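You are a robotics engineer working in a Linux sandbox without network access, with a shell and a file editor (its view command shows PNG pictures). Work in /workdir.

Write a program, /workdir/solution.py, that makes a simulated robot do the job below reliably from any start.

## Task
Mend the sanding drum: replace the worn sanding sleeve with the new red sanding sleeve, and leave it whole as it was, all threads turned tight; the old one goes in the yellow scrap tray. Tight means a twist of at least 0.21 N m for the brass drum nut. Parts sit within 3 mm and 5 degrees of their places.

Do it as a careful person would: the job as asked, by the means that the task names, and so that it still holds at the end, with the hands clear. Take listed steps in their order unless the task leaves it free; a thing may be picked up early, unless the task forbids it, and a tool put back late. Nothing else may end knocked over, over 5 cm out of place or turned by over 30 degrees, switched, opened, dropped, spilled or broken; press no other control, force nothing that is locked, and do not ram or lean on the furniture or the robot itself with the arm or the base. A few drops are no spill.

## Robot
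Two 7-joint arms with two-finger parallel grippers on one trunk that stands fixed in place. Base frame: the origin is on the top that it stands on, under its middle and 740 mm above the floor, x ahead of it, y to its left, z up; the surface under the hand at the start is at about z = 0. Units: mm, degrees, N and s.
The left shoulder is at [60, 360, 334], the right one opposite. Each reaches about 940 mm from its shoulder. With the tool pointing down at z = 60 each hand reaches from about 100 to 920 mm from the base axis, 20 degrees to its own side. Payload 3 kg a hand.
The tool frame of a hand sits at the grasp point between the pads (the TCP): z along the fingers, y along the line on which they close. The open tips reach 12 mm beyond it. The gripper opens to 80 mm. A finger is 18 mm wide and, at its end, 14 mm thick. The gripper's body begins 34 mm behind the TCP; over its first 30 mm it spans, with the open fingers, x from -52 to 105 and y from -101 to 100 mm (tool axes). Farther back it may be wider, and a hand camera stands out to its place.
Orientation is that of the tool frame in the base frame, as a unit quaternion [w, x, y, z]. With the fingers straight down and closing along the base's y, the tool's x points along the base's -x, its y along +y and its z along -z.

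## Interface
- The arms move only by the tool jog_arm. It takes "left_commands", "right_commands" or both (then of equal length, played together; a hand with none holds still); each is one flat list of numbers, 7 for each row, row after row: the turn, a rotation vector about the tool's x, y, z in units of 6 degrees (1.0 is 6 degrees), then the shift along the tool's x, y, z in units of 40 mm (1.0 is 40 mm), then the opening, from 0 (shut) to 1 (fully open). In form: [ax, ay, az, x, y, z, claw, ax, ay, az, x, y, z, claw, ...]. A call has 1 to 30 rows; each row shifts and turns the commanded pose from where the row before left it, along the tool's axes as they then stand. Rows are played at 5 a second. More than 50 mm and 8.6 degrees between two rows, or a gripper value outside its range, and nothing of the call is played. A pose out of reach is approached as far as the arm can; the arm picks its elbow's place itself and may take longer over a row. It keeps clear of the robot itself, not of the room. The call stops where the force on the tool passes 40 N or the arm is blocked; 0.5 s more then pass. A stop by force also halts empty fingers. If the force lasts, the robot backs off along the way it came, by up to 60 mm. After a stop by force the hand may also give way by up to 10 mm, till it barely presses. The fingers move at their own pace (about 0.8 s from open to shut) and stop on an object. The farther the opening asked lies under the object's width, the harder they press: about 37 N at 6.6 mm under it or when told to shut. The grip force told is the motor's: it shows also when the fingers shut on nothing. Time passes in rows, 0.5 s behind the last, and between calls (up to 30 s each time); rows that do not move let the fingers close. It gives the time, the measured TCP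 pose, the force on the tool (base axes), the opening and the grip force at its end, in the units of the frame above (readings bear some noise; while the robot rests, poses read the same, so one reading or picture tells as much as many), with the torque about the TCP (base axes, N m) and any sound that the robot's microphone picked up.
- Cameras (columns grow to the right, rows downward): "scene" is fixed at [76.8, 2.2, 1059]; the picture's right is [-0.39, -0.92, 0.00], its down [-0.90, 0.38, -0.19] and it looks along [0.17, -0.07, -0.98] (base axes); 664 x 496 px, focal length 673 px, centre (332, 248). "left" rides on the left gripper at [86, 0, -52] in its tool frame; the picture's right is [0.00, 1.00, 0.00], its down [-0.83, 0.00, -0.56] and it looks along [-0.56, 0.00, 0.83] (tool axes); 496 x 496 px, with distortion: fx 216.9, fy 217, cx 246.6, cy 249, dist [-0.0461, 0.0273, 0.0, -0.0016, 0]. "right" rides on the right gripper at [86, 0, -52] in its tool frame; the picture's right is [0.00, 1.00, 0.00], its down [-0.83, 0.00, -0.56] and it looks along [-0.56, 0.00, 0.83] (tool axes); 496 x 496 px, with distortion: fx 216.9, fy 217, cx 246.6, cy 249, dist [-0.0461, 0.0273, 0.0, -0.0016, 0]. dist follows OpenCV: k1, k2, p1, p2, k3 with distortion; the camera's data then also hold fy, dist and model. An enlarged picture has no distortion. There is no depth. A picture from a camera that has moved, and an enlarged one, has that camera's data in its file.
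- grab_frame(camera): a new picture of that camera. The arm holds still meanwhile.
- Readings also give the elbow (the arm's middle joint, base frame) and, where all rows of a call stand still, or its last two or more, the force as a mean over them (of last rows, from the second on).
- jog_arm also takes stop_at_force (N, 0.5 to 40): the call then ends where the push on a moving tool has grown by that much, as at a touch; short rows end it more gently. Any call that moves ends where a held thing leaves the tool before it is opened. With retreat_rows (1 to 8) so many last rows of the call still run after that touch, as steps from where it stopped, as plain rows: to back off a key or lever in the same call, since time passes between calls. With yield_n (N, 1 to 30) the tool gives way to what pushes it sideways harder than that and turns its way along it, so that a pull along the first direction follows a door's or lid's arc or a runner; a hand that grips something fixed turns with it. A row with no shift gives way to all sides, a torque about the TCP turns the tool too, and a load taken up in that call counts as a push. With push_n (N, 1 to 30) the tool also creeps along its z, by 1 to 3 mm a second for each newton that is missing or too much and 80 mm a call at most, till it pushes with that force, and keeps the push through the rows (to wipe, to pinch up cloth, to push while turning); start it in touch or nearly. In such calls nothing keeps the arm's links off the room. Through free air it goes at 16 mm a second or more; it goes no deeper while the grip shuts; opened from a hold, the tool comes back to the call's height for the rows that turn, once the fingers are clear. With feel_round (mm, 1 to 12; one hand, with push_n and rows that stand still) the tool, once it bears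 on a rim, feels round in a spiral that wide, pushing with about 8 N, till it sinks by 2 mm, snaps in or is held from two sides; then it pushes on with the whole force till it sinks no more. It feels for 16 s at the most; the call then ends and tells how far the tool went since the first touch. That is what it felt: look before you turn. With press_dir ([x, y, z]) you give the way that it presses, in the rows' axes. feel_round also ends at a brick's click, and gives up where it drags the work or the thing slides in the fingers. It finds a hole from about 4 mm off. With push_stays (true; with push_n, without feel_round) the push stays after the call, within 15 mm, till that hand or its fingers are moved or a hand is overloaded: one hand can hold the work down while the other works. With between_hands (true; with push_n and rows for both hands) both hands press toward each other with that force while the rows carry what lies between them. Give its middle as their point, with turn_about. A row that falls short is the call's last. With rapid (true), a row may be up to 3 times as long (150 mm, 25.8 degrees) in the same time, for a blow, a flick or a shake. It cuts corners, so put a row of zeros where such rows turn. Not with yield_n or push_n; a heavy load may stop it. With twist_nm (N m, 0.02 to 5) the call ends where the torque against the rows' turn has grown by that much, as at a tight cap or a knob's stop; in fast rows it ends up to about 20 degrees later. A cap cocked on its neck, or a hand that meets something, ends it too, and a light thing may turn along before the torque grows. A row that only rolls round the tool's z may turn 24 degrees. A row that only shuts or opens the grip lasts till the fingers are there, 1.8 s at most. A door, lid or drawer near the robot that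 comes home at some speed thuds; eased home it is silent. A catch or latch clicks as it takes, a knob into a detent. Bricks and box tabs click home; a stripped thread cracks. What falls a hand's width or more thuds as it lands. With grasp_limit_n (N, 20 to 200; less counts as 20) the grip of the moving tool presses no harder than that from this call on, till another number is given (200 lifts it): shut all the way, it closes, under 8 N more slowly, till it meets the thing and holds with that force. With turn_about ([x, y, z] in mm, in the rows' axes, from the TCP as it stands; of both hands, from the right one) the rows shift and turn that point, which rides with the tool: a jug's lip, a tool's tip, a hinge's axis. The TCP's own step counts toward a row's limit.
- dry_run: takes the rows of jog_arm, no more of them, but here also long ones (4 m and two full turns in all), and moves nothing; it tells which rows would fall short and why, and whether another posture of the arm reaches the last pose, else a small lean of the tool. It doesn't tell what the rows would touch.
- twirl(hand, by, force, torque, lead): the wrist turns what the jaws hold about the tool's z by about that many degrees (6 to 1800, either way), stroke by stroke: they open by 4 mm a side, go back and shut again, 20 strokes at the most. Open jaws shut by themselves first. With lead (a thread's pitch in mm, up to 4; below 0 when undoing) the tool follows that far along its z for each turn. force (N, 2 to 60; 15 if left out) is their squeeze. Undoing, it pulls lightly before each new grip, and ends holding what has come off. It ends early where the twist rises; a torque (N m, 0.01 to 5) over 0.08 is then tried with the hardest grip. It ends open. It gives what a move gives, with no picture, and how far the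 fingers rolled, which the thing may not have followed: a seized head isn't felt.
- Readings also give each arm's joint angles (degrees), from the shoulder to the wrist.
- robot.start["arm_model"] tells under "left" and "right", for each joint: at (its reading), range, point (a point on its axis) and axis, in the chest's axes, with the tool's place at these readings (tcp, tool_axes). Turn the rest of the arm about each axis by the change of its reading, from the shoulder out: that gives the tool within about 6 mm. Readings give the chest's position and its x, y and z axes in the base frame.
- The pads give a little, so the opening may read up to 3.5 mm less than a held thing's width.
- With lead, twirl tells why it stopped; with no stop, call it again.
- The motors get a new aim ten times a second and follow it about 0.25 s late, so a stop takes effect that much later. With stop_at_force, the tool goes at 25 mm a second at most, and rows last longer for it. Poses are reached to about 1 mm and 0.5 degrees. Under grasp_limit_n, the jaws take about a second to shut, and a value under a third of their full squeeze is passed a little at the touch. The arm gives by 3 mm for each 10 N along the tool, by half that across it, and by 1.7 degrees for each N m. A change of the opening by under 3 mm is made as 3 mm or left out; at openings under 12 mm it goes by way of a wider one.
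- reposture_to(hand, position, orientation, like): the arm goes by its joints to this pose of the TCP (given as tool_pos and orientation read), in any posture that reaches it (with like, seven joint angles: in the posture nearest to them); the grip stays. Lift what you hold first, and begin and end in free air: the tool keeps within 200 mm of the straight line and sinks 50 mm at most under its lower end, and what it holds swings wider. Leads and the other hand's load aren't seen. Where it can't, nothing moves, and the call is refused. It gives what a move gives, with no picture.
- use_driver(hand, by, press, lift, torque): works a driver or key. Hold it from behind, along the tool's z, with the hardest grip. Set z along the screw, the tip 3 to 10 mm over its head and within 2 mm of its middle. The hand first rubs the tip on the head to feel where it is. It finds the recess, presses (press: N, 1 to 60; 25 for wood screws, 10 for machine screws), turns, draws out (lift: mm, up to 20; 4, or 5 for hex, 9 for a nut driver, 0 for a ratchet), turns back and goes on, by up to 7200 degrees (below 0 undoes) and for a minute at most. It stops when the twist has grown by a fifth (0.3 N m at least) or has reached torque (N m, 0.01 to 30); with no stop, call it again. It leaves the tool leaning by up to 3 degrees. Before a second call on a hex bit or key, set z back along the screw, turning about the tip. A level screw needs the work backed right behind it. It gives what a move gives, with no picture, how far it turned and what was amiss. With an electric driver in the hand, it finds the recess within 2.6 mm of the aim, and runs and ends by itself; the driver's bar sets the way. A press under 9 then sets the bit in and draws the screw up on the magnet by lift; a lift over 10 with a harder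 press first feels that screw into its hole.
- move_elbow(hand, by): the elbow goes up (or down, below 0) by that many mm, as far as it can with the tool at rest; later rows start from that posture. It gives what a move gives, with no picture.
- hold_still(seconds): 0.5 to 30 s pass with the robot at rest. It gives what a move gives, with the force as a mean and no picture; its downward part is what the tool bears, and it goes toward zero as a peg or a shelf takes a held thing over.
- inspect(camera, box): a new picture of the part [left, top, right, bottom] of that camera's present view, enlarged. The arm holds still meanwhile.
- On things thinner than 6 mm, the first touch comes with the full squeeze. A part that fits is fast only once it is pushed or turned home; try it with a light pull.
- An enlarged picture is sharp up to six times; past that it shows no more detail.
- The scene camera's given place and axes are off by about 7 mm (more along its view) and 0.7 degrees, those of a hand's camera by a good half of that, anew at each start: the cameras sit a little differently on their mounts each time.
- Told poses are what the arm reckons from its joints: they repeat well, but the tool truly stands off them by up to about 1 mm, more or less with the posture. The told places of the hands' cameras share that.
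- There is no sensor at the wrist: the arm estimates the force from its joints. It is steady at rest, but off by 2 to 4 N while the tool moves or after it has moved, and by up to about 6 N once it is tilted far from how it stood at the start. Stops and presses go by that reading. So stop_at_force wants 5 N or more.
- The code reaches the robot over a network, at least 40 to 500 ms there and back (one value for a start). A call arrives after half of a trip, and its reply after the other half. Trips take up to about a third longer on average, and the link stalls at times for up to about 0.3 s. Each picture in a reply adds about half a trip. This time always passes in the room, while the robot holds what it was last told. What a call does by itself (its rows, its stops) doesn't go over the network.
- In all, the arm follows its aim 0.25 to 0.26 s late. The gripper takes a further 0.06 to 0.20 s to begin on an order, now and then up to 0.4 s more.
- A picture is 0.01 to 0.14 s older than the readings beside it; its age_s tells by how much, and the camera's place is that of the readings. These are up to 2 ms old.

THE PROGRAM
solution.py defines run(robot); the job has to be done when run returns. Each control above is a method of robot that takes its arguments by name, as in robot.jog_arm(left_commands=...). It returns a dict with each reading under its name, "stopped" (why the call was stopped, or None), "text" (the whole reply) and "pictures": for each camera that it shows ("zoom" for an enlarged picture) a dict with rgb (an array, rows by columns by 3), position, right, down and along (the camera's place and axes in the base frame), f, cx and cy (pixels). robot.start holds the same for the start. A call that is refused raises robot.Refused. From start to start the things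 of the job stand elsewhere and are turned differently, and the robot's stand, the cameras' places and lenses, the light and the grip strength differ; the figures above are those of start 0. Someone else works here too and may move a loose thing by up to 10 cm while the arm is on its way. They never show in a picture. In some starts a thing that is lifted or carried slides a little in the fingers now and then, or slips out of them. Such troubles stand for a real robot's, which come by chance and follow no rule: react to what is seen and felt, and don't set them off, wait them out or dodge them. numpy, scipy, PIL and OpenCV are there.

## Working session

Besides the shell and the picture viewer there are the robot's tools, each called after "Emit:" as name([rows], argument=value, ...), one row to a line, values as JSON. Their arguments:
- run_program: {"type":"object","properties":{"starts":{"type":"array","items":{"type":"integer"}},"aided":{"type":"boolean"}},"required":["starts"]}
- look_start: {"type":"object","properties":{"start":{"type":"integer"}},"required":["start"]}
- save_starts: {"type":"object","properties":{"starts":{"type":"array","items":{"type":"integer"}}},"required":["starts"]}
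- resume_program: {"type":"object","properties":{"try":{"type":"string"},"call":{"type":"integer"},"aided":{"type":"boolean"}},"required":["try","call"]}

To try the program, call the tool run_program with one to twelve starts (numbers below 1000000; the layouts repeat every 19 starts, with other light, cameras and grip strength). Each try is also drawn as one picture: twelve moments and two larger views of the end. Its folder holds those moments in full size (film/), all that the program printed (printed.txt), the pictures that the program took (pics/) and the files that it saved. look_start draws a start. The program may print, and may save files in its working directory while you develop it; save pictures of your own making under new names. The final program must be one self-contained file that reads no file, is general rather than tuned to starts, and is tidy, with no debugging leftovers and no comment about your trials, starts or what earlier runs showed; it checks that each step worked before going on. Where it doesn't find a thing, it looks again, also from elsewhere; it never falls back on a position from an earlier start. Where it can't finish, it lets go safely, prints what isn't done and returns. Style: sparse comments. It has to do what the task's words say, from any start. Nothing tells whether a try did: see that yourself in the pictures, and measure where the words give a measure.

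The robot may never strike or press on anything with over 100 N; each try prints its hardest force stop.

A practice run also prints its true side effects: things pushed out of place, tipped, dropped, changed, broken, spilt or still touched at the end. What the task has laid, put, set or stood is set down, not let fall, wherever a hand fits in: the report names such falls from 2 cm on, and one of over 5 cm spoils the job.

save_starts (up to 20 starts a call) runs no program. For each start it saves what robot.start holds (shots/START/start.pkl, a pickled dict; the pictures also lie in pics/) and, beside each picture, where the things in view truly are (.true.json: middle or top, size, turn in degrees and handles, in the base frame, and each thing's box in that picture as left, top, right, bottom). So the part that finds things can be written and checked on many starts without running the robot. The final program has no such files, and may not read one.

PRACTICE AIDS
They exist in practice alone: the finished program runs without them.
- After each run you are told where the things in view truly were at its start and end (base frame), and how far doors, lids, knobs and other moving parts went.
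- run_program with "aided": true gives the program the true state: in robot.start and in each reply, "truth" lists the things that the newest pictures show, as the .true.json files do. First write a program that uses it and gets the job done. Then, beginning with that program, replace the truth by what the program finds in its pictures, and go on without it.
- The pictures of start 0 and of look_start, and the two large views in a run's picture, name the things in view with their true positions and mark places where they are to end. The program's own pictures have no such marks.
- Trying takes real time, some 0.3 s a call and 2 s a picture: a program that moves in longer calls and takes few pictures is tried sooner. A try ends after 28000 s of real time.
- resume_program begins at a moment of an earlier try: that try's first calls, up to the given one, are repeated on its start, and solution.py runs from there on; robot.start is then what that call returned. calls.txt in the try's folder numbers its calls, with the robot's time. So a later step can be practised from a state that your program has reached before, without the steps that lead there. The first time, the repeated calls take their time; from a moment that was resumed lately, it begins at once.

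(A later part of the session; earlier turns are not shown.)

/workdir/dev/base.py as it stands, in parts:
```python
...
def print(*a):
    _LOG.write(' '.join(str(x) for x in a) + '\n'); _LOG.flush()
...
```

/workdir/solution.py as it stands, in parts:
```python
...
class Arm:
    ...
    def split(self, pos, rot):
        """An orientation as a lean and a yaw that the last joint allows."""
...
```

Emit:
run_program(starts=[7000,7001,7002,7003,7004,7005,7006,7007,7008,7009])

```text
start 7000: the program ran to its end; ended at 670 s after 242 calls; force stops 0; side effects: none; picture: runs/050_start7000/film.png
truly, at the start (base frame, mm): sanding drum middle [262.0, 48.0, 77.0], turned -77.0 degrees; new red sanding sleeve middle [126.0, -147.0, 34.0], turned 39.0 degrees; drum washer middle [260.0, 59.0, 117.0], turned -77.0 degrees; brass drum nut middle [260.0, 59.0, 131.0], turned -77.0 degrees; worn sanding sleeve middle [260.0, 59.0, 85.0], turned -77.0 degrees; yellow scrap tray top [260.0, 255.0, 16.0], turned -90.0 degrees; sanding drum leaflet middle [501.0, 66.0, 133.0], turned -89.0 degrees; yellow scrap tray middle [260.0, 255.0, 27.0], turned -90.0 degrees; blue sanding sleeve middle [300.0, -220.0, 37.0], turned -90.0 degrees
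truly, at the end (base frame, mm): sanding drum middle [262.0, 48.0, 77.0], turned -77.0 degrees; new red sanding sleeve middle [259.0, 58.0, 85.0], turned 37.0 degrees; drum washer middle [259.0, 58.0, 117.0], turned 155.0 degrees; brass drum nut middle [260.0, 59.0, 131.0], turned -159.0 degrees; worn sanding sleeve middle [260.0, 254.0, 41.0], turned -35.0 degrees; blue sanding sleeve middle [300.0, -220.0, 37.0], turned -90.0 degrees; sanding drum leaflet middle [501.0, 66.0, 133.0], turned -89.0 degrees; yellow scrap tray middle [260.0, 255.0, 27.0], turned -90.0 degrees
The drum has its red sleeve, the nut is tight and the worn sleeve is in the tray.

start 7001: the program ran to its end; ended at 731 s after 242 calls; force stops 0; side effects: none; picture: runs/050_start7001/film.png
truly, at the start (base frame, mm): sanding drum middle [240.0, 45.0, 77.0], turned -105.0 degrees; new red sanding sleeve middle [176.0, -184.0, 37.0], turned 21.0 degrees; drum washer middle [243.0, 55.0, 117.0], turned -105.0 degrees; brass drum nut middle [243.0, 55.0, 131.0], turned -105.0 degrees; worn sanding sleeve middle [243.0, 55.0, 85.0], turned -105.0 degrees; yellow scrap tray top [259.0, 252.0, 16.0], turned -90.0 degrees; sanding drum leaflet middle [524.0, -61.0, 133.0], turned -87.0 degrees
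truly, at the end (base frame, mm): sanding drum middle [239.0, 45.0, 77.0], turned -106.0 degrees; new red sanding sleeve middle [242.0, 56.0, 85.0], turned 21.0 degrees; drum washer middle [242.0, 55.0, 117.0], turned -106.0 degrees; brass drum nut middle [242.0, 55.0, 131.0], turned 159.0 degrees; worn sanding sleeve middle [260.0, 251.0, 41.0], turned -64.0 degrees; yellow scrap tray top [259.0, 252.0, 16.0], turned -90.0 degrees; blue sanding sleeve middle [302.0, -223.0, 37.0], turned -90.0 degrees; sanding drum leaflet middle [524.0, -61.0, 133.0], turned -87.0 degrees; yellow scrap tray middle [259.0, 252.0, 27.0], turned -90.0 degrees
The drum has its red sleeve, the nut is tight and the worn sleeve is in the tray.

start 7002: the program ran to its end; ended at 725 s after 297 calls; force stops 0; side effects: none; picture: runs/050_start7002/film.png
truly, at the start (base frame, mm): sanding drum middle [275.0, -20.0, 77.0], turned -94.0 degrees; new red sanding sleeve middle [149.0, -235.0, 37.0], turned -88.0 degrees; drum washer middle [276.0, -9.0, 117.0], turned -94.0 degrees; brass drum nut middle [276.0, -9.0, 131.0], turned -94.0 degrees; worn sanding sleeve middle [276.0, -9.0, 85.0], turned -94.0 degrees; yellow scrap tray top [260.0, 205.0, 16.0], turned -90.0 degrees; sanding drum leaflet middle [536.0, -49.0, 133.0], turned -79.0 degrees; blue sanding sleeve middle [300.0, -270.0, 37.0], turned -90.0 degrees
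truly, at the end (base frame, mm): sanding drum middle [274.0, -19.0, 77.0], turned -94.0 degrees; new red sanding sleeve middle [275.0, -9.0, 85.0], turned -88.0 degrees; drum washer middle [275.0, -9.0, 117.0], turned -122.0 degrees; brass drum nut middle [275.0, -8.0, 131.0], turned 45.0 degrees; worn sanding sleeve middle [261.0, 206.0, 41.0], turned -53.0 degrees; yellow scrap tray top [260.0, 205.0, 16.0], turned -90.0 degrees; blue sanding sleeve middle [300.0, -270.0, 37.0], turned -90.0 degrees; sanding drum leaflet middle [536.0, -49.0, 133.0], turned -79.0 degrees
The drum has its red sleeve, the nut is tight and the worn sleeve is in the tray.

start 7003: the program ran to its end; ended at 684 s after 234 calls; force stops 0; side effects: none; picture: runs/050_start7003/film.png
truly, at the start (base frame, mm): sanding drum middle [337.0, 69.0, 77.0], turned -86.0 degrees; new red sanding sleeve middle [296.0, -76.0, 37.0], turned -180.0 degrees; drum washer middle [337.0, 80.0, 117.0], turned -86.0 degrees; brass drum nut middle [337.0, 80.0, 131.0], turned -86.0 degrees; worn sanding sleeve middle [337.0, 80.0, 85.0], turned -86.0 degrees; yellow scrap tray top [310.0, 255.0, 16.0], turned -90.0 degrees; sanding drum leaflet middle [588.0, 73.0, 133.0], turned -98.0 degrees; blue sanding sleeve middle [350.0, -220.0, 37.0], turned -90.0 degrees; sanding drum board middle [310.0, 30.0, 6.0], turned -90.0 degrees
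truly, at the end (base frame, mm): sanding drum middle [338.0, 69.0, 77.0], turned -87.0 degrees; new red sanding sleeve middle [337.0, 80.0, 85.0], turned 180.0 degrees; drum washer middle [338.0, 80.0, 117.0], turned -88.0 degrees; brass drum nut middle [337.0, 80.0, 131.0], turned -123.0 degrees; worn sanding sleeve middle [311.0, 254.0, 41.0], turned -48.0 degrees; yellow scrap tray top [310.0, 255.0, 16.0], turned -90.0 degrees; blue sanding sleeve middle [350.0, -220.0, 37.0], turned -90.0 degrees; yellow scrap tray middle [310.0, 255.0, 27.0], turned -90.0 degrees; sanding drum leaflet middle [588.0, 73.0, 133.0], turned -98.0 degrees
The drum has its red sleeve, the nut is tight and the worn sleeve is in the tray.

start 7004: the program ran to its end; ended at 755 s after 601 calls; force stops 0; side effects: none; picture: runs/050_start7004/film.png
truly, at the start (base frame, mm): sanding drum middle [328.0, -40.0, 77.0], turned -42.0 degrees; drum washer middle [320.0, -32.0, 117.0], turned -42.0 degrees; brass drum nut middle [320.0, -32.0, 131.0], turned -42.0 degrees; worn sanding sleeve middle [320.0, -32.0, 85.0], turned -42.0 degrees; yellow scrap tray top [310.0, 205.0, 16.0], turned -90.0 degrees; sanding drum leaflet middle [574.0, -66.0, 133.0], turned -96.0 degrees; blue sanding sleeve middle [350.0, -270.0, 37.0], turned -90.0 degrees; yellow scrap tray middle [310.0, 205.0, 27.0], turned -90.0 degrees
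truly, at the end (base frame, mm): sanding drum middle [328.0, -40.0, 77.0], turned -42.0 degrees; new red sanding sleeve middle [320.0, -32.0, 85.0], turned 60.0 degrees; drum washer middle [320.0, -32.0, 117.0], turned -39.0 degrees; brass drum nut middle [320.0, -32.0, 131.0], turned -91.0 degrees; worn sanding sleeve middle [309.0, 205.0, 41.0], turned 16.0 degrees; yellow scrap tray top [310.0, 205.0, 16.0], turned -90.0 degrees; blue sanding sleeve middle [350.0, -270.0, 37.0], turned -90.0 degrees; yellow scrap tray middle [310.0, 205.0, 27.0], turned -90.0 degrees; sanding drum leaflet middle [574.0, -66.0, 133.0], turned -96.0 degrees
The drum has its red sleeve, the nut is tight and the worn sleeve is in the tray.

start 7005: the program ran to its end; ended at 712 s after 243 calls; force stops 0; side effects: none; picture: runs/050_start7005/film.png
truly, at the start (base frame, mm): sanding drum middle [253.0, -46.0, 77.0], turned -77.0 degrees; new red sanding sleeve middle [187.0, -237.0, 37.0], turned -29.0 degrees; drum washer middle [251.0, -35.0, 117.0], turned -77.0 degrees; brass drum nut middle [251.0, -35.0, 131.0], turned -77.0 degrees; worn sanding sleeve middle [251.0, -35.0, 85.0], turned -77.0 degrees; sanding drum leaflet middle [535.0, -123.0, 133.0], turned -84.0 degrees; blue sanding sleeve middle [311.0, -265.0, 37.0], turned -88.0 degrees
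truly, at the end (base frame, mm): sanding drum middle [253.0, -45.0, 77.0], turned -78.0 degrees; new red sanding sleeve middle [251.0, -34.0, 85.0], turned -29.0 degrees; drum washer middle [251.0, -35.0, 117.0], turned -27.0 degrees; brass drum nut middle [251.0, -35.0, 131.0], turned -7.0 degrees; sanding drum leaflet middle [535.0, -123.0, 133.0], turned -84.0 degrees; blue sanding sleeve middle [311.0, -265.0, 37.0], turned -88.0 degrees
truly, parts that move: brown carton back bottom flap turns from 90 (shut) to 0 (open) degrees: 0 at the start, 0 to 0 on the way, 0 at the end; brown carton right bottom flap turns from 90 (shut) to 0 (open) degrees: -0 at the start, -0 to -0 on the way, -0 at the end; brown carton front bottom flap turns from 90 (shut) to 0 (open) degrees: 0 at the start, 0 to 0 on the way, 0 at the end; brown carton left bottom flap turns from 90 (shut) to 0 (open) degrees: 0 at the start, 0 to 0 on the way, 0 at the end
The drum has its red sleeve, the nut is tight and the worn sleeve is in the tray.

start 7006: the program ran to its end; ended at 820 s after 381 calls; force stops 0; side effects: none; picture: runs/050_start7006/film.png
truly, at the start (base frame, mm): sanding drum middle [254.0, -109.0, 77.0], turned -77.0 degrees; new red sanding sleeve middle [124.0, -182.0, 33.0], turned 25.0 degrees; drum washer middle [251.0, -98.0, 117.0], turned -77.0 degrees; brass drum nut middle [251.0, -98.0, 131.0], turned -77.0 degrees; worn sanding sleeve middle [251.0, -98.0, 85.0], turned -77.0 degrees; yellow scrap tray top [260.0, 155.0, 16.0], turned -90.0 degrees; sanding drum leaflet middle [515.0, -62.0, 133.0], turned -95.0 degrees; blue sanding sleeve middle [300.0, -320.0, 37.0], turned -90.0 degrees
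truly, at the end (base frame, mm): sanding drum middle [254.0, -108.0, 77.0], turned -77.0 degrees; new red sanding sleeve middle [251.0, -97.0, 85.0], turned 22.0 degrees; drum washer middle [252.0, -97.0, 117.0], turned -52.0 degrees; brass drum nut middle [251.0, -97.0, 131.0], turned -41.0 degrees; worn sanding sleeve middle [260.0, 155.0, 41.0], turned -38.0 degrees; yellow scrap tray top [260.0, 155.0, 16.0], turned -90.0 degrees; blue sanding sleeve middle [300.0, -320.0, 37.0], turned -90.0 degrees; sanding drum leaflet middle [515.0, -62.0, 133.0], turned -95.0 degrees
The drum has its red sleeve, the nut is tight and the worn sleeve is in the tray.

start 7007: the program ran to its end; ended at 696 s after 246 calls; force stops 0; side effects: none; picture: runs/050_start7007/film.png
truly, at the start (base frame, mm): sanding drum middle [336.0, -43.0, 77.0], turned -91.0 degrees; new red sanding sleeve middle [225.0, -126.0, 37.0], turned -121.0 degrees; drum washer middle [336.0, -32.0, 117.0], turned -91.0 degrees; brass drum nut middle [336.0, -32.0, 131.0], turned -91.0 degrees; worn sanding sleeve middle [336.0, -32.0, 85.0], turned -91.0 degrees; yellow scrap tray top [308.0, 176.0, 16.0], turned -89.0 degrees; sanding drum leaflet middle [590.0, -114.0, 133.0], turned -91.0 degrees; yellow scrap tray middle [308.0, 176.0, 27.0], turned -89.0 degrees; blue sanding sleeve middle [359.0, -298.0, 37.0], turned -89.0 degrees
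truly, at the end (base frame, mm): sanding drum middle [335.0, -42.0, 77.0], turned -91.0 degrees; new red sanding sleeve middle [336.0, -31.0, 85.0], turned -121.0 degrees; drum washer middle [336.0, -31.0, 117.0], turned 8.0 degrees; brass drum nut middle [336.0, -31.0, 131.0], turned -29.0 degrees; worn sanding sleeve middle [309.0, 175.0, 41.0], turned -41.0 degrees; yellow scrap tray top [308.0, 176.0, 16.0], turned -89.0 degrees; blue sanding sleeve middle [359.0, -298.0, 37.0], turned -89.0 degrees; sanding drum leaflet middle [590.0, -114.0, 133.0], turned -91.0 degrees
The drum has its red sleeve, the nut is tight and the worn sleeve is in the tray.

start 7008: the program ran to its end; ended at 818 s after 250 calls; force stops 0; side effects: none; picture: runs/050_start7008/film.png
truly, at the start (base frame, mm): sanding drum middle [326.0, -123.0, 77.0], turned -100.0 degrees; new red sanding sleeve middle [208.0, -67.0, 37.0], turned 115.0 degrees; drum washer middle [328.0, -113.0, 117.0], turned -100.0 degrees; brass drum nut middle [328.0, -113.0, 131.0], turned -100.0 degrees; worn sanding sleeve middle [328.0, -113.0, 85.0], turned -100.0 degrees; yellow scrap tray top [310.0, 105.0, 16.0], turned -90.0 degrees; blue sanding sleeve middle [350.0, -370.0, 37.0], turned -90.0 degrees; sanding drum leaflet middle [581.0, -16.0, 133.0], turned -88.0 degrees; sanding drum board middle [310.0, -120.0, 6.0], turned -90.0 degrees; yellow scrap tray middle [310.0, 105.0, 27.0], turned -90.0 degrees
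truly, at the end (base frame, mm): sanding drum middle [326.0, -123.0, 77.0], turned -100.0 degrees; new red sanding sleeve middle [328.0, -112.0, 85.0], turned 114.0 degrees; drum washer middle [328.0, -112.0, 117.0], turned 5.0 degrees; brass drum nut middle [328.0, -112.0, 131.0], turned -150.0 degrees; worn sanding sleeve middle [310.0, 105.0, 41.0], turned -53.0 degrees; yellow scrap tray top [310.0, 105.0, 16.0], turned -90.0 degrees; blue sanding sleeve middle [350.0, -370.0, 37.0], turned -90.0 degrees
The drum has its red sleeve, the nut is tight and the worn sleeve is in the tray.

start 7009: the program ran to its end; ended at 991 s after 612 calls; force stops 0; side effects: none; picture: runs/050_start7009/film.png
truly, at the start (base frame, mm): sanding drum middle [326.0, -40.0, 77.0], turned -69.0 degrees; new red sanding sleeve middle [177.0, -243.0, 34.0], turned -20.0 degrees; drum washer middle [322.0, -29.0, 117.0], turned -69.0 degrees; brass drum nut middle [322.0, -29.0, 131.0], turned -69.0 degrees; worn sanding sleeve middle [322.0, -29.0, 85.0], turned -69.0 degrees; yellow scrap tray top [310.0, 205.0, 16.0], turned -90.0 degrees; blue sanding sleeve middle [350.0, -270.0, 37.0], turned -90.0 degrees; sanding drum leaflet middle [565.0, -60.0, 133.0], turned -87.0 degrees; yellow scrap tray middle [310.0, 205.0, 27.0], turned -90.0 degrees
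truly, at the end (base frame, mm): sanding drum middle [326.0, -39.0, 77.0], turned -69.0 degrees; new red sanding sleeve middle [321.0, -29.0, 85.0], turned -24.0 degrees; drum washer middle [322.0, -29.0, 117.0], turned -39.0 degrees; brass drum nut middle [322.0, -29.0, 131.0], turned 131.0 degrees; worn sanding sleeve middle [311.0, 203.0, 41.0], turned -16.0 degrees; yellow scrap tray top [310.0, 205.0, 16.0], turned -90.0 degrees; blue sanding sleeve middle [350.0, -270.0, 37.0], turned -90.0 degrees; yellow scrap tray middle [310.0, 205.0, 27.0], turned -90.0 degrees; sanding drum leaflet middle [565.0, -60.0, 133.0], turned -87.0 degrees
The drum has its red sleeve, the nut is tight and the worn sleeve is in the tray.
```

```bash
cd /workdir; python3 - <<'EOF'
import glob
from PIL import Image
fs = sorted(glob.glob('/workdir/runs/050_start7005/pics/*.png'))[-4:]
M = Image.new('RGB', (4 * 380, 380))
for i, f in enumerate(fs): M.paste(Image.open(f).convert('RGB').resize((380, 380)), (i * 380, 0))
M.save('/workdir/pics/e7005.png'); print(fs)
EOF
```

```text
['/workdir/runs/050_start7005/pics/261_zoom.png', '/workdir/runs/050_start7005/pics/262_zoom.png', '/workdir/runs/050_start7005/pics/269_zoom.png', '/workdir/runs/050_start7005/pics/270_zoom.png']
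```

View /workdir/pics/e7005.png

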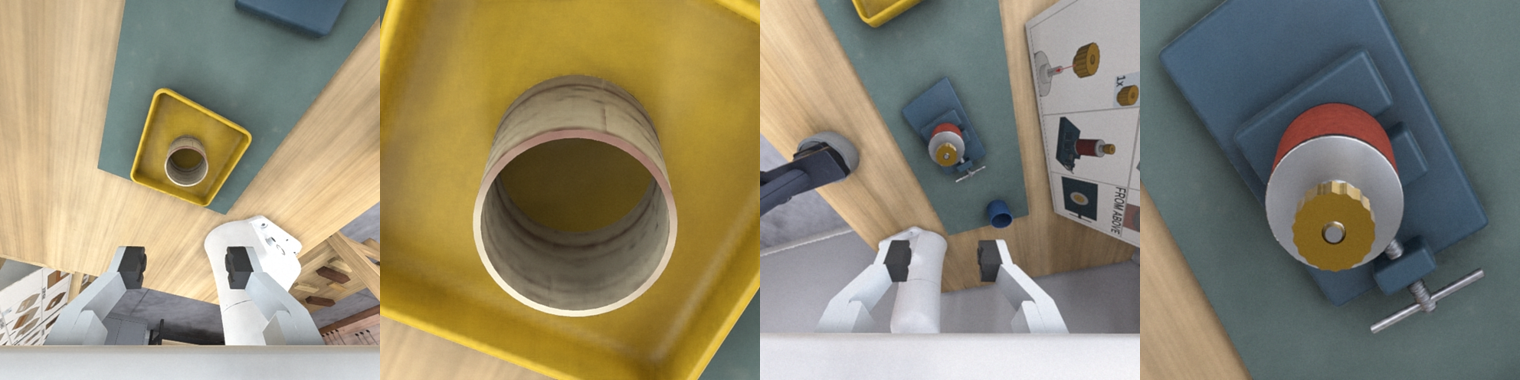

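Emit:
run_program(starts=[7010,7011,7012,7013,7014,7015,7016,7017,7018])

```text
start 7010: the program ran to its end; ended at 788 s after 241 calls; force stops 0; side effects: none; picture: runs/051_start7010/film.png
truly, at the start (base frame, mm): sanding drum middle [268.0, 19.0, 77.0], turned -98.0 degrees; new red sanding sleeve middle [268.0, -159.0, 37.0], turned -177.0 degrees; drum washer middle [269.0, 30.0, 117.0], turned -98.0 degrees; brass drum nut middle [269.0, 30.0, 131.0], turned -98.0 degrees; worn sanding sleeve middle [269.0, 30.0, 85.0], turned -98.0 degrees; yellow scrap tray top [310.0, 205.0, 16.0], turned -90.0 degrees; sanding drum leaflet middle [577.0, -96.0, 133.0], turned -90.0 degrees; blue sanding sleeve middle [350.0, -270.0, 37.0], turned -90.0 degrees; sanding drum board middle [310.0, -20.0, 6.0], turned -90.0 degrees; yellow scrap tray middle [310.0, 205.0, 27.0], turned -90.0 degrees
truly, at the end (base frame, mm): sanding drum middle [267.0, 18.0, 77.0], turned -98.0 degrees; new red sanding sleeve middle [268.0, 30.0, 85.0], turned -178.0 degrees; drum washer middle [268.0, 30.0, 117.0], turned 175.0 degrees; brass drum nut middle [269.0, 29.0, 131.0], turned -15.0 degrees; worn sanding sleeve middle [310.0, 205.0, 41.0], turned -62.0 degrees; yellow scrap tray top [310.0, 205.0, 16.0], turned -90.0 degrees; blue sanding sleeve middle [350.0, -270.0, 37.0], turned -90.0 degrees; sanding drum leaflet middle [577.0, -96.0, 133.0], turned -90.0 degrees; yellow scrap tray middle [310.0, 205.0, 27.0], turned -90.0 degrees
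The drum has its red sleeve, the nut is tight and the worn sleeve is in the tray.

start 7011: the program ran to its end; ended at 704 s after 235 calls; force stops 0; side effects: none; picture: runs/051_start7011/film.png
truly, at the start (base frame, mm): sanding drum middle [319.0, -49.0, 77.0], turned -74.0 degrees; new red sanding sleeve middle [198.0, -227.0, 37.0], turned 91.0 degrees; drum washer middle [316.0, -39.0, 117.0], turned -74.0 degrees; brass drum nut middle [316.0, -39.0, 131.0], turned -74.0 degrees; worn sanding sleeve middle [316.0, -39.0, 85.0], turned -74.0 degrees; yellow scrap tray top [310.0, 205.0, 16.0], turned -90.0 degrees; blue sanding sleeve middle [350.0, -270.0, 37.0], turned -90.0 degrees; sanding drum leaflet middle [581.0, 60.0, 133.0], turned -83.0 degrees; sanding drum board middle [310.0, -20.0, 6.0], turned -90.0 degrees
truly, at the end (base frame, mm): sanding drum middle [319.0, -49.0, 77.0], turned -74.0 degrees; new red sanding sleeve middle [316.0, -39.0, 85.0], turned 93.0 degrees; drum washer middle [316.0, -38.0, 117.0], turned -75.0 degrees; brass drum nut middle [316.0, -39.0, 131.0], turned -84.0 degrees; worn sanding sleeve middle [311.0, 206.0, 41.0], turned -23.0 degrees; blue sanding sleeve middle [350.0, -270.0, 37.0], turned -90.0 degrees; yellow scrap tray middle [310.0, 205.0, 27.0], turned -90.0 degrees
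The drum has its red sleeve, the nut is tight and the worn sleeve is in the tray.

start 7012: the program ran to its end; ended at 760 s after 287 calls; force stops 0; side effects: none; picture: runs/051_start7012/film.png
truly, at the start (base frame, mm): sanding drum middle [302.0, -120.0, 77.0], turned -94.0 degrees; new red sanding sleeve middle [175.0, 22.0, 37.0], turned 28.0 degrees; drum washer middle [303.0, -109.0, 117.0], turned -94.0 degrees; brass drum nut middle [303.0, -109.0, 131.0], turned -94.0 degrees; worn sanding sleeve middle [303.0, -109.0, 85.0], turned -94.0 degrees; yellow scrap tray top [260.0, 205.0, 16.0], turned -90.0 degrees; sanding drum leaflet middle [530.0, 71.0, 133.0], turned -97.0 degrees; blue sanding sleeve middle [300.0, -270.0, 37.0], turned -90.0 degrees
truly, at the end (base frame, mm): sanding drum middle [302.0, -119.0, 77.0], turned -95.0 degrees; new red sanding sleeve middle [304.0, -108.0, 85.0], turned 28.0 degrees; drum washer middle [304.0, -108.0, 117.0], turned -97.0 degrees; brass drum nut middle [303.0, -108.0, 131.0], turned -2.0 degrees; worn sanding sleeve middle [261.0, 204.0, 41.0], turned -38.0 degrees; yellow scrap tray top [260.0, 205.0, 16.0], turned -90.0 degrees; blue sanding sleeve middle [300.0, -270.0, 37.0], turned -90.0 degrees; sanding drum leaflet middle [530.0, 71.0, 133.0], turned -97.0 degrees
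The drum has its red sleeve, the nut is tight and the worn sleeve is in the tray.

start 7013: the program ran to its end; ended at 791 s after 365 calls; force stops 0; side effects: none; picture: runs/051_start7013/film.png
truly, at the start (base frame, mm): sanding drum middle [332.0, -27.0, 77.0], turned -104.0 degrees; new red sanding sleeve middle [175.0, -179.0, 33.0], turned 118.0 degrees; drum washer middle [335.0, -16.0, 117.0], turned -104.0 degrees; brass drum nut middle [335.0, -16.0, 131.0], turned -104.0 degrees; worn sanding sleeve middle [335.0, -16.0, 85.0], turned -104.0 degrees; yellow scrap tray top [310.0, 205.0, 16.0], turned -90.0 degrees; sanding drum leaflet middle [580.0, -4.0, 133.0], turned -99.0 degrees; second window handle middle [828.0, 507.0, 637.0], turned to 0.0 degrees (shut 0.0, open 90.0)
truly, at the end (base frame, mm): sanding drum middle [332.0, -27.0, 77.0], turned -104.0 degrees; new red sanding sleeve middle [334.0, -17.0, 85.0], turned 116.0 degrees; drum washer middle [334.0, -17.0, 117.0], turned -15.0 degrees; brass drum nut middle [334.0, -17.0, 131.0], turned -6.0 degrees; worn sanding sleeve middle [310.0, 205.0, 41.0], turned -52.0 degrees; yellow scrap tray top [310.0, 205.0, 16.0], turned -90.0 degrees; blue sanding sleeve middle [350.0, -270.0, 37.0], turned -90.0 degrees; yellow scrap tray middle [310.0, 205.0, 27.0], turned -90.0 degrees
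truly, parts that move: second window handle turns from 0 (shut) to 90 (open) degrees: 0 at the start, 0 to 0 on the way, 0 at the end
The drum has its red sleeve, the nut is tight and the worn sleeve is in the tray.

start 7014: the program ran to its end; ended at 734 s after 327 calls; force stops 0; side effects: none; picture: runs/051_start7014/film.png
truly, at the start (base frame, mm): sanding drum middle [320.0, -63.0, 77.0], turned -63.0 degrees; drum washer middle [315.0, -54.0, 117.0], turned -63.0 degrees; brass drum nut middle [315.0, -54.0, 131.0], turned -63.0 degrees; worn sanding sleeve middle [315.0, -54.0, 85.0], turned -63.0 degrees; yellow scrap tray top [310.0, 205.0, 16.0], turned -90.0 degrees; sanding drum leaflet middle [566.0, 36.0, 133.0], turned -95.0 degrees; blue sanding sleeve middle [350.0, -270.0, 37.0], turned -90.0 degrees
truly, at the end (base frame, mm): sanding drum middle [320.0, -63.0, 77.0], turned -63.0 degrees; new red sanding sleeve middle [315.0, -53.0, 85.0], turned -121.0 degrees; drum washer middle [314.0, -53.0, 117.0], turned -62.0 degrees; brass drum nut middle [315.0, -53.0, 131.0], turned -170.0 degrees; worn sanding sleeve middle [314.0, 205.0, 41.0], turned -12.0 degrees; yellow scrap tray top [310.0, 205.0, 16.0], turned -90.0 degrees; blue sanding sleeve middle [350.0, -270.0, 37.0], turned -90.0 degrees; yellow scrap tray middle [310.0, 205.0, 27.0], turned -90.0 degrees
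The drum has its red sleeve, the nut is tight and the worn sleeve is in the tray.

start 7015: the program ran to its end; ended at 694 s after 237 calls; force stops 0; side effects: none; picture: runs/051_start7015/film.png
truly, at the start (base frame, mm): sanding drum middle [339.0, 1.0, 77.0], turned -105.0 degrees; new red sanding sleeve middle [289.0, -176.0, 37.0], turned 132.0 degrees; drum washer middle [342.0, 12.0, 117.0], turned -105.0 degrees; brass drum nut middle [342.0, 12.0, 131.0], turned -105.0 degrees; worn sanding sleeve middle [342.0, 12.0, 85.0], turned -105.0 degrees; yellow scrap tray top [310.0, 205.0, 16.0], turned -90.0 degrees; sanding drum leaflet middle [567.0, 119.0, 133.0], turned -86.0 degrees; blue sanding sleeve middle [350.0, -270.0, 37.0], turned -90.0 degrees
truly, at the end (base frame, mm): sanding drum middle [339.0, 1.0, 77.0], turned -105.0 degrees; new red sanding sleeve middle [342.0, 12.0, 85.0], turned 132.0 degrees; drum washer middle [343.0, 11.0, 117.0], turned -143.0 degrees; brass drum nut middle [342.0, 12.0, 131.0], turned -26.0 degrees; worn sanding sleeve middle [310.0, 206.0, 41.0], turned -69.0 degrees; yellow scrap tray top [310.0, 205.0, 16.0], turned -90.0 degrees; blue sanding sleeve middle [350.0, -270.0, 37.0], turned -90.0 degrees; sanding drum leaflet middle [567.0, 119.0, 133.0], turned -86.0 degrees; yellow scrap tray middle [310.0, 205.0, 27.0], turned -90.0 degrees
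The drum has its red sleeve, the nut is tight and the worn sleeve is in the tray.

start 7016: the program ran to its end; ended at 780 s after 261 calls; force stops 0; side effects: none; picture: runs/051_start7016/film.png
truly, at the start (base frame, mm): sanding drum middle [272.0, 34.0, 77.0], turned -87.0 degrees; new red sanding sleeve middle [273.0, -181.0, 37.0], turned -56.0 degrees; drum washer middle [271.0, 45.0, 117.0], turned -87.0 degrees; brass drum nut middle [271.0, 45.0, 131.0], turned -87.0 degrees; worn sanding sleeve middle [271.0, 45.0, 85.0], turned -87.0 degrees; yellow scrap tray top [310.0, 205.0, 16.0], turned -90.0 degrees; sanding drum leaflet middle [563.0, -17.0, 133.0], turned -88.0 degrees; blue sanding sleeve middle [350.0, -270.0, 37.0], turned -90.0 degrees
truly, at the end (base frame, mm): sanding drum middle [272.0, 34.0, 77.0], turned -87.0 degrees; new red sanding sleeve middle [272.0, 45.0, 85.0], turned -56.0 degrees; drum washer middle [272.0, 45.0, 117.0], turned -18.0 degrees; brass drum nut middle [271.0, 45.0, 131.0], turned 21.0 degrees; worn sanding sleeve middle [310.0, 205.0, 41.0], turned -51.0 degrees; yellow scrap tray top [310.0, 205.0, 16.0], turned -90.0 degrees; blue sanding sleeve middle [350.0, -270.0, 37.0], turned -90.0 degrees; yellow scrap tray middle [310.0, 205.0, 27.0], turned -90.0 degrees
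The drum has its red sleeve, the nut is tight and the worn sleeve is in the tray.

start 7017: the program ran to its end; ended at 690 s after 248 calls; force stops 0; side effects: none; picture: runs/051_start7017/film.png
truly, at the start (base frame, mm): sanding drum middle [236.0, 44.0, 77.0], turned -114.0 degrees; new red sanding sleeve middle [236.0, -129.0, 37.0], turned 110.0 degrees; drum washer middle [241.0, 54.0, 117.0], turned -114.0 degrees; brass drum nut middle [241.0, 54.0, 131.0], turned -114.0 degrees; worn sanding sleeve middle [241.0, 54.0, 85.0], turned -114.0 degrees; yellow scrap tray top [260.0, 255.0, 16.0], turned -90.0 degrees; sanding drum leaflet middle [533.0, 109.0, 133.0], turned -85.0 degrees; yellow scrap tray middle [260.0, 255.0, 27.0], turned -90.0 degrees
truly, at the end (base frame, mm): sanding drum middle [236.0, 44.0, 77.0], turned -114.0 degrees; new red sanding sleeve middle [241.0, 54.0, 85.0], turned 111.0 degrees; drum washer middle [240.0, 53.0, 117.0], turned 154.0 degrees; brass drum nut middle [241.0, 54.0, 131.0], turned -125.0 degrees; worn sanding sleeve middle [260.0, 255.0, 41.0], turned -73.0 degrees; yellow scrap tray top [260.0, 255.0, 16.0], turned -90.0 degrees; sanding drum leaflet middle [533.0, 109.0, 133.0], turned -85.0 degrees; blue sanding sleeve middle [300.0, -220.0, 37.0], turned -90.0 degrees; yellow scrap tray middle [260.0, 255.0, 27.0], turned -90.0 degrees
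The drum has its red sleeve, the nut is tight and the worn sleeve is in the tray.

start 7018: the program ran to its end; ended at 804 s after 512 calls; force stops 0; side effects: none; picture: runs/051_start7018/film.png
truly, at the start (base frame, mm): sanding drum middle [286.0, -111.0, 77.0], turned -74.0 degrees; new red sanding sleeve middle [151.0, -250.0, 37.0], turned -101.0 degrees; drum washer middle [283.0, -100.0, 117.0], turned -74.0 degrees; brass drum nut middle [283.0, -100.0, 131.0], turned -74.0 degrees; worn sanding sleeve middle [283.0, -100.0, 85.0], turned -74.0 degrees; yellow scrap tray top [260.0, 155.0, 16.0], turned -90.0 degrees; sanding drum leaflet middle [538.0, -144.0, 133.0], turned -94.0 degrees; blue sanding sleeve middle [300.0, -320.0, 37.0], turned -90.0 degrees
truly, at the end (base frame, mm): sanding drum middle [285.0, -110.0, 77.0], turned -74.0 degrees; new red sanding sleeve middle [282.0, -99.0, 85.0], turned -101.0 degrees; drum washer middle [282.0, -99.0, 117.0], turned -67.0 degrees; brass drum nut middle [282.0, -99.0, 131.0], turned -35.0 degrees; worn sanding sleeve middle [261.0, 156.0, 41.0], turned -20.0 degrees; yellow scrap tray top [260.0, 155.0, 16.0], turned -90.0 degrees; sanding drum leaflet middle [538.0, -144.0, 133.0], turned -94.0 degrees; blue sanding sleeve middle [300.0, -320.0, 37.0], turned -90.0 degrees
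The drum has its red sleeve, the nut is tight and the worn sleeve is in the tray.
```

```bash
cd /workdir; cmp solution.py runs/051_start7018/solution.py && cmp solution.py runs/050_start7000/solution.py && echo "solution.py is the tested program"; for r in runs/050_start* runs/051_start*; do echo "$(basename $r) slips=$(grep -c hold_still $r/calls.txt) twirls=$(grep -c twirl $r/calls.txt) pics=$(grep -c inspect $r/calls.txt)"; done
python3 - <<'EOF'
import glob
from PIL import Image, ImageDraw
rs = sorted(glob.glob('/workdir/runs/050_start*') + glob.glob('/workdir/runs/051_start*'))
M = Image.new('RGB', (7 * 200, 3 * 200))
for i, r in enumerate(rs):
    im = Image.open(sorted(glob.glob(r + '/pics/*.png'))[-1]).convert('RGB').resize((200, 200))
    ImageDraw.Draw(im).text((4, 4), r.split('_')[-1], fill=(255, 255, 0))
    M.paste(im, (i % 7 * 200, i // 7 * 200))
M.save('/workdir/pics/ends2.png')
EOF
```

```text
solution.py is the tested program
050_start7000 slips=0 twirls=7 pics=54
050_start7001 slips=0 twirls=8 pics=54
050_start7002 slips=0 twirls=7 pics=54
050_start7003 slips=0 twirls=8 pics=54
050_start7004 slips=0 twirls=8 pics=55
050_start7005 slips=0 twirls=7 pics=55
050_start7006 slips=0 twirls=7 pics=54
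050_start7007 slips=0 twirls=7 pics=54
050_start7008 slips=0 twirls=9 pics=54
050_start7009 slips=0 twirls=9 pics=55
051_start7010 slips=0 twirls=7 pics=54
051_start7011 slips=0 twirls=7 pics=54
051_start7012 slips=0 twirls=10 pics=56
051_start7013 slips=0 twirls=8 pics=55
051_start7014 slips=1 twirls=8 pics=58
051_start7015 slips=0 twirls=8 pics=55
051_start7016 slips=1 twirls=7 pics=60
051_start7017 slips=0 twirls=7 pics=55
051_start7018 slips=0 twirls=12 pics=57
```

View /workdir/pics/ends2.png

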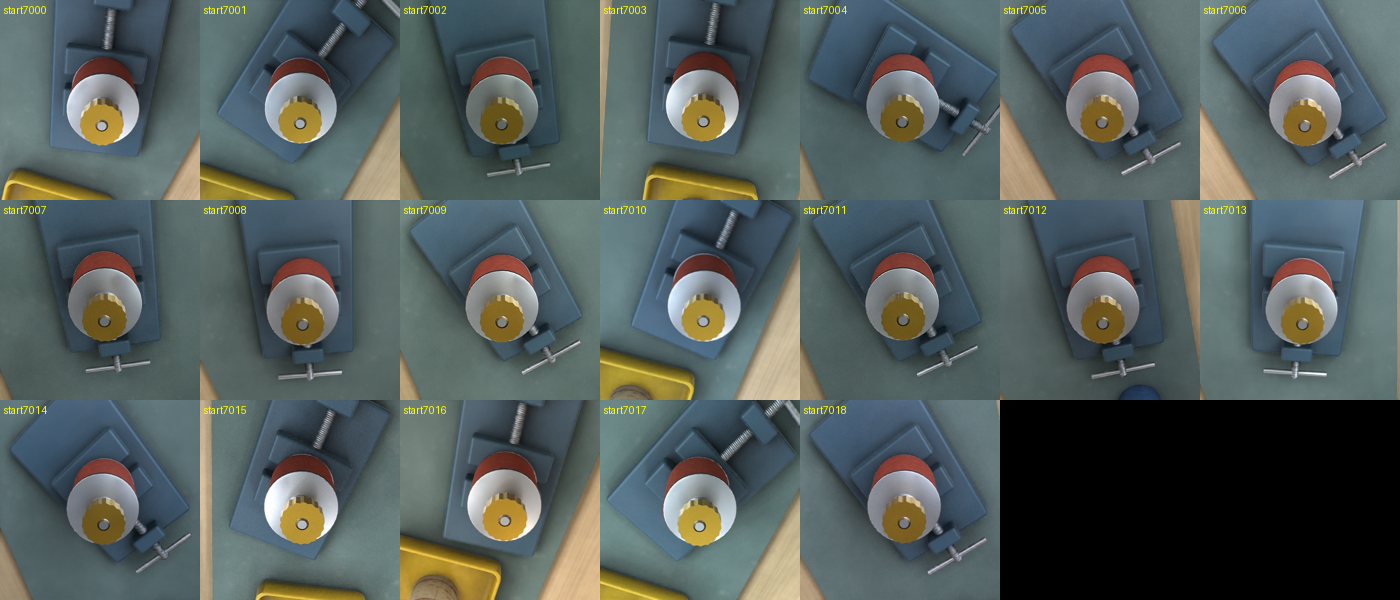

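```bash
cd /workdir && cmp solution.py dev/final_050.py && python -m py_compile solution.py && wc -l solution.py && grep -nE "open\(|truth|pickle|np\.load|imread|imwrite" solution.py | head
```

```text
1519 solution.py
```

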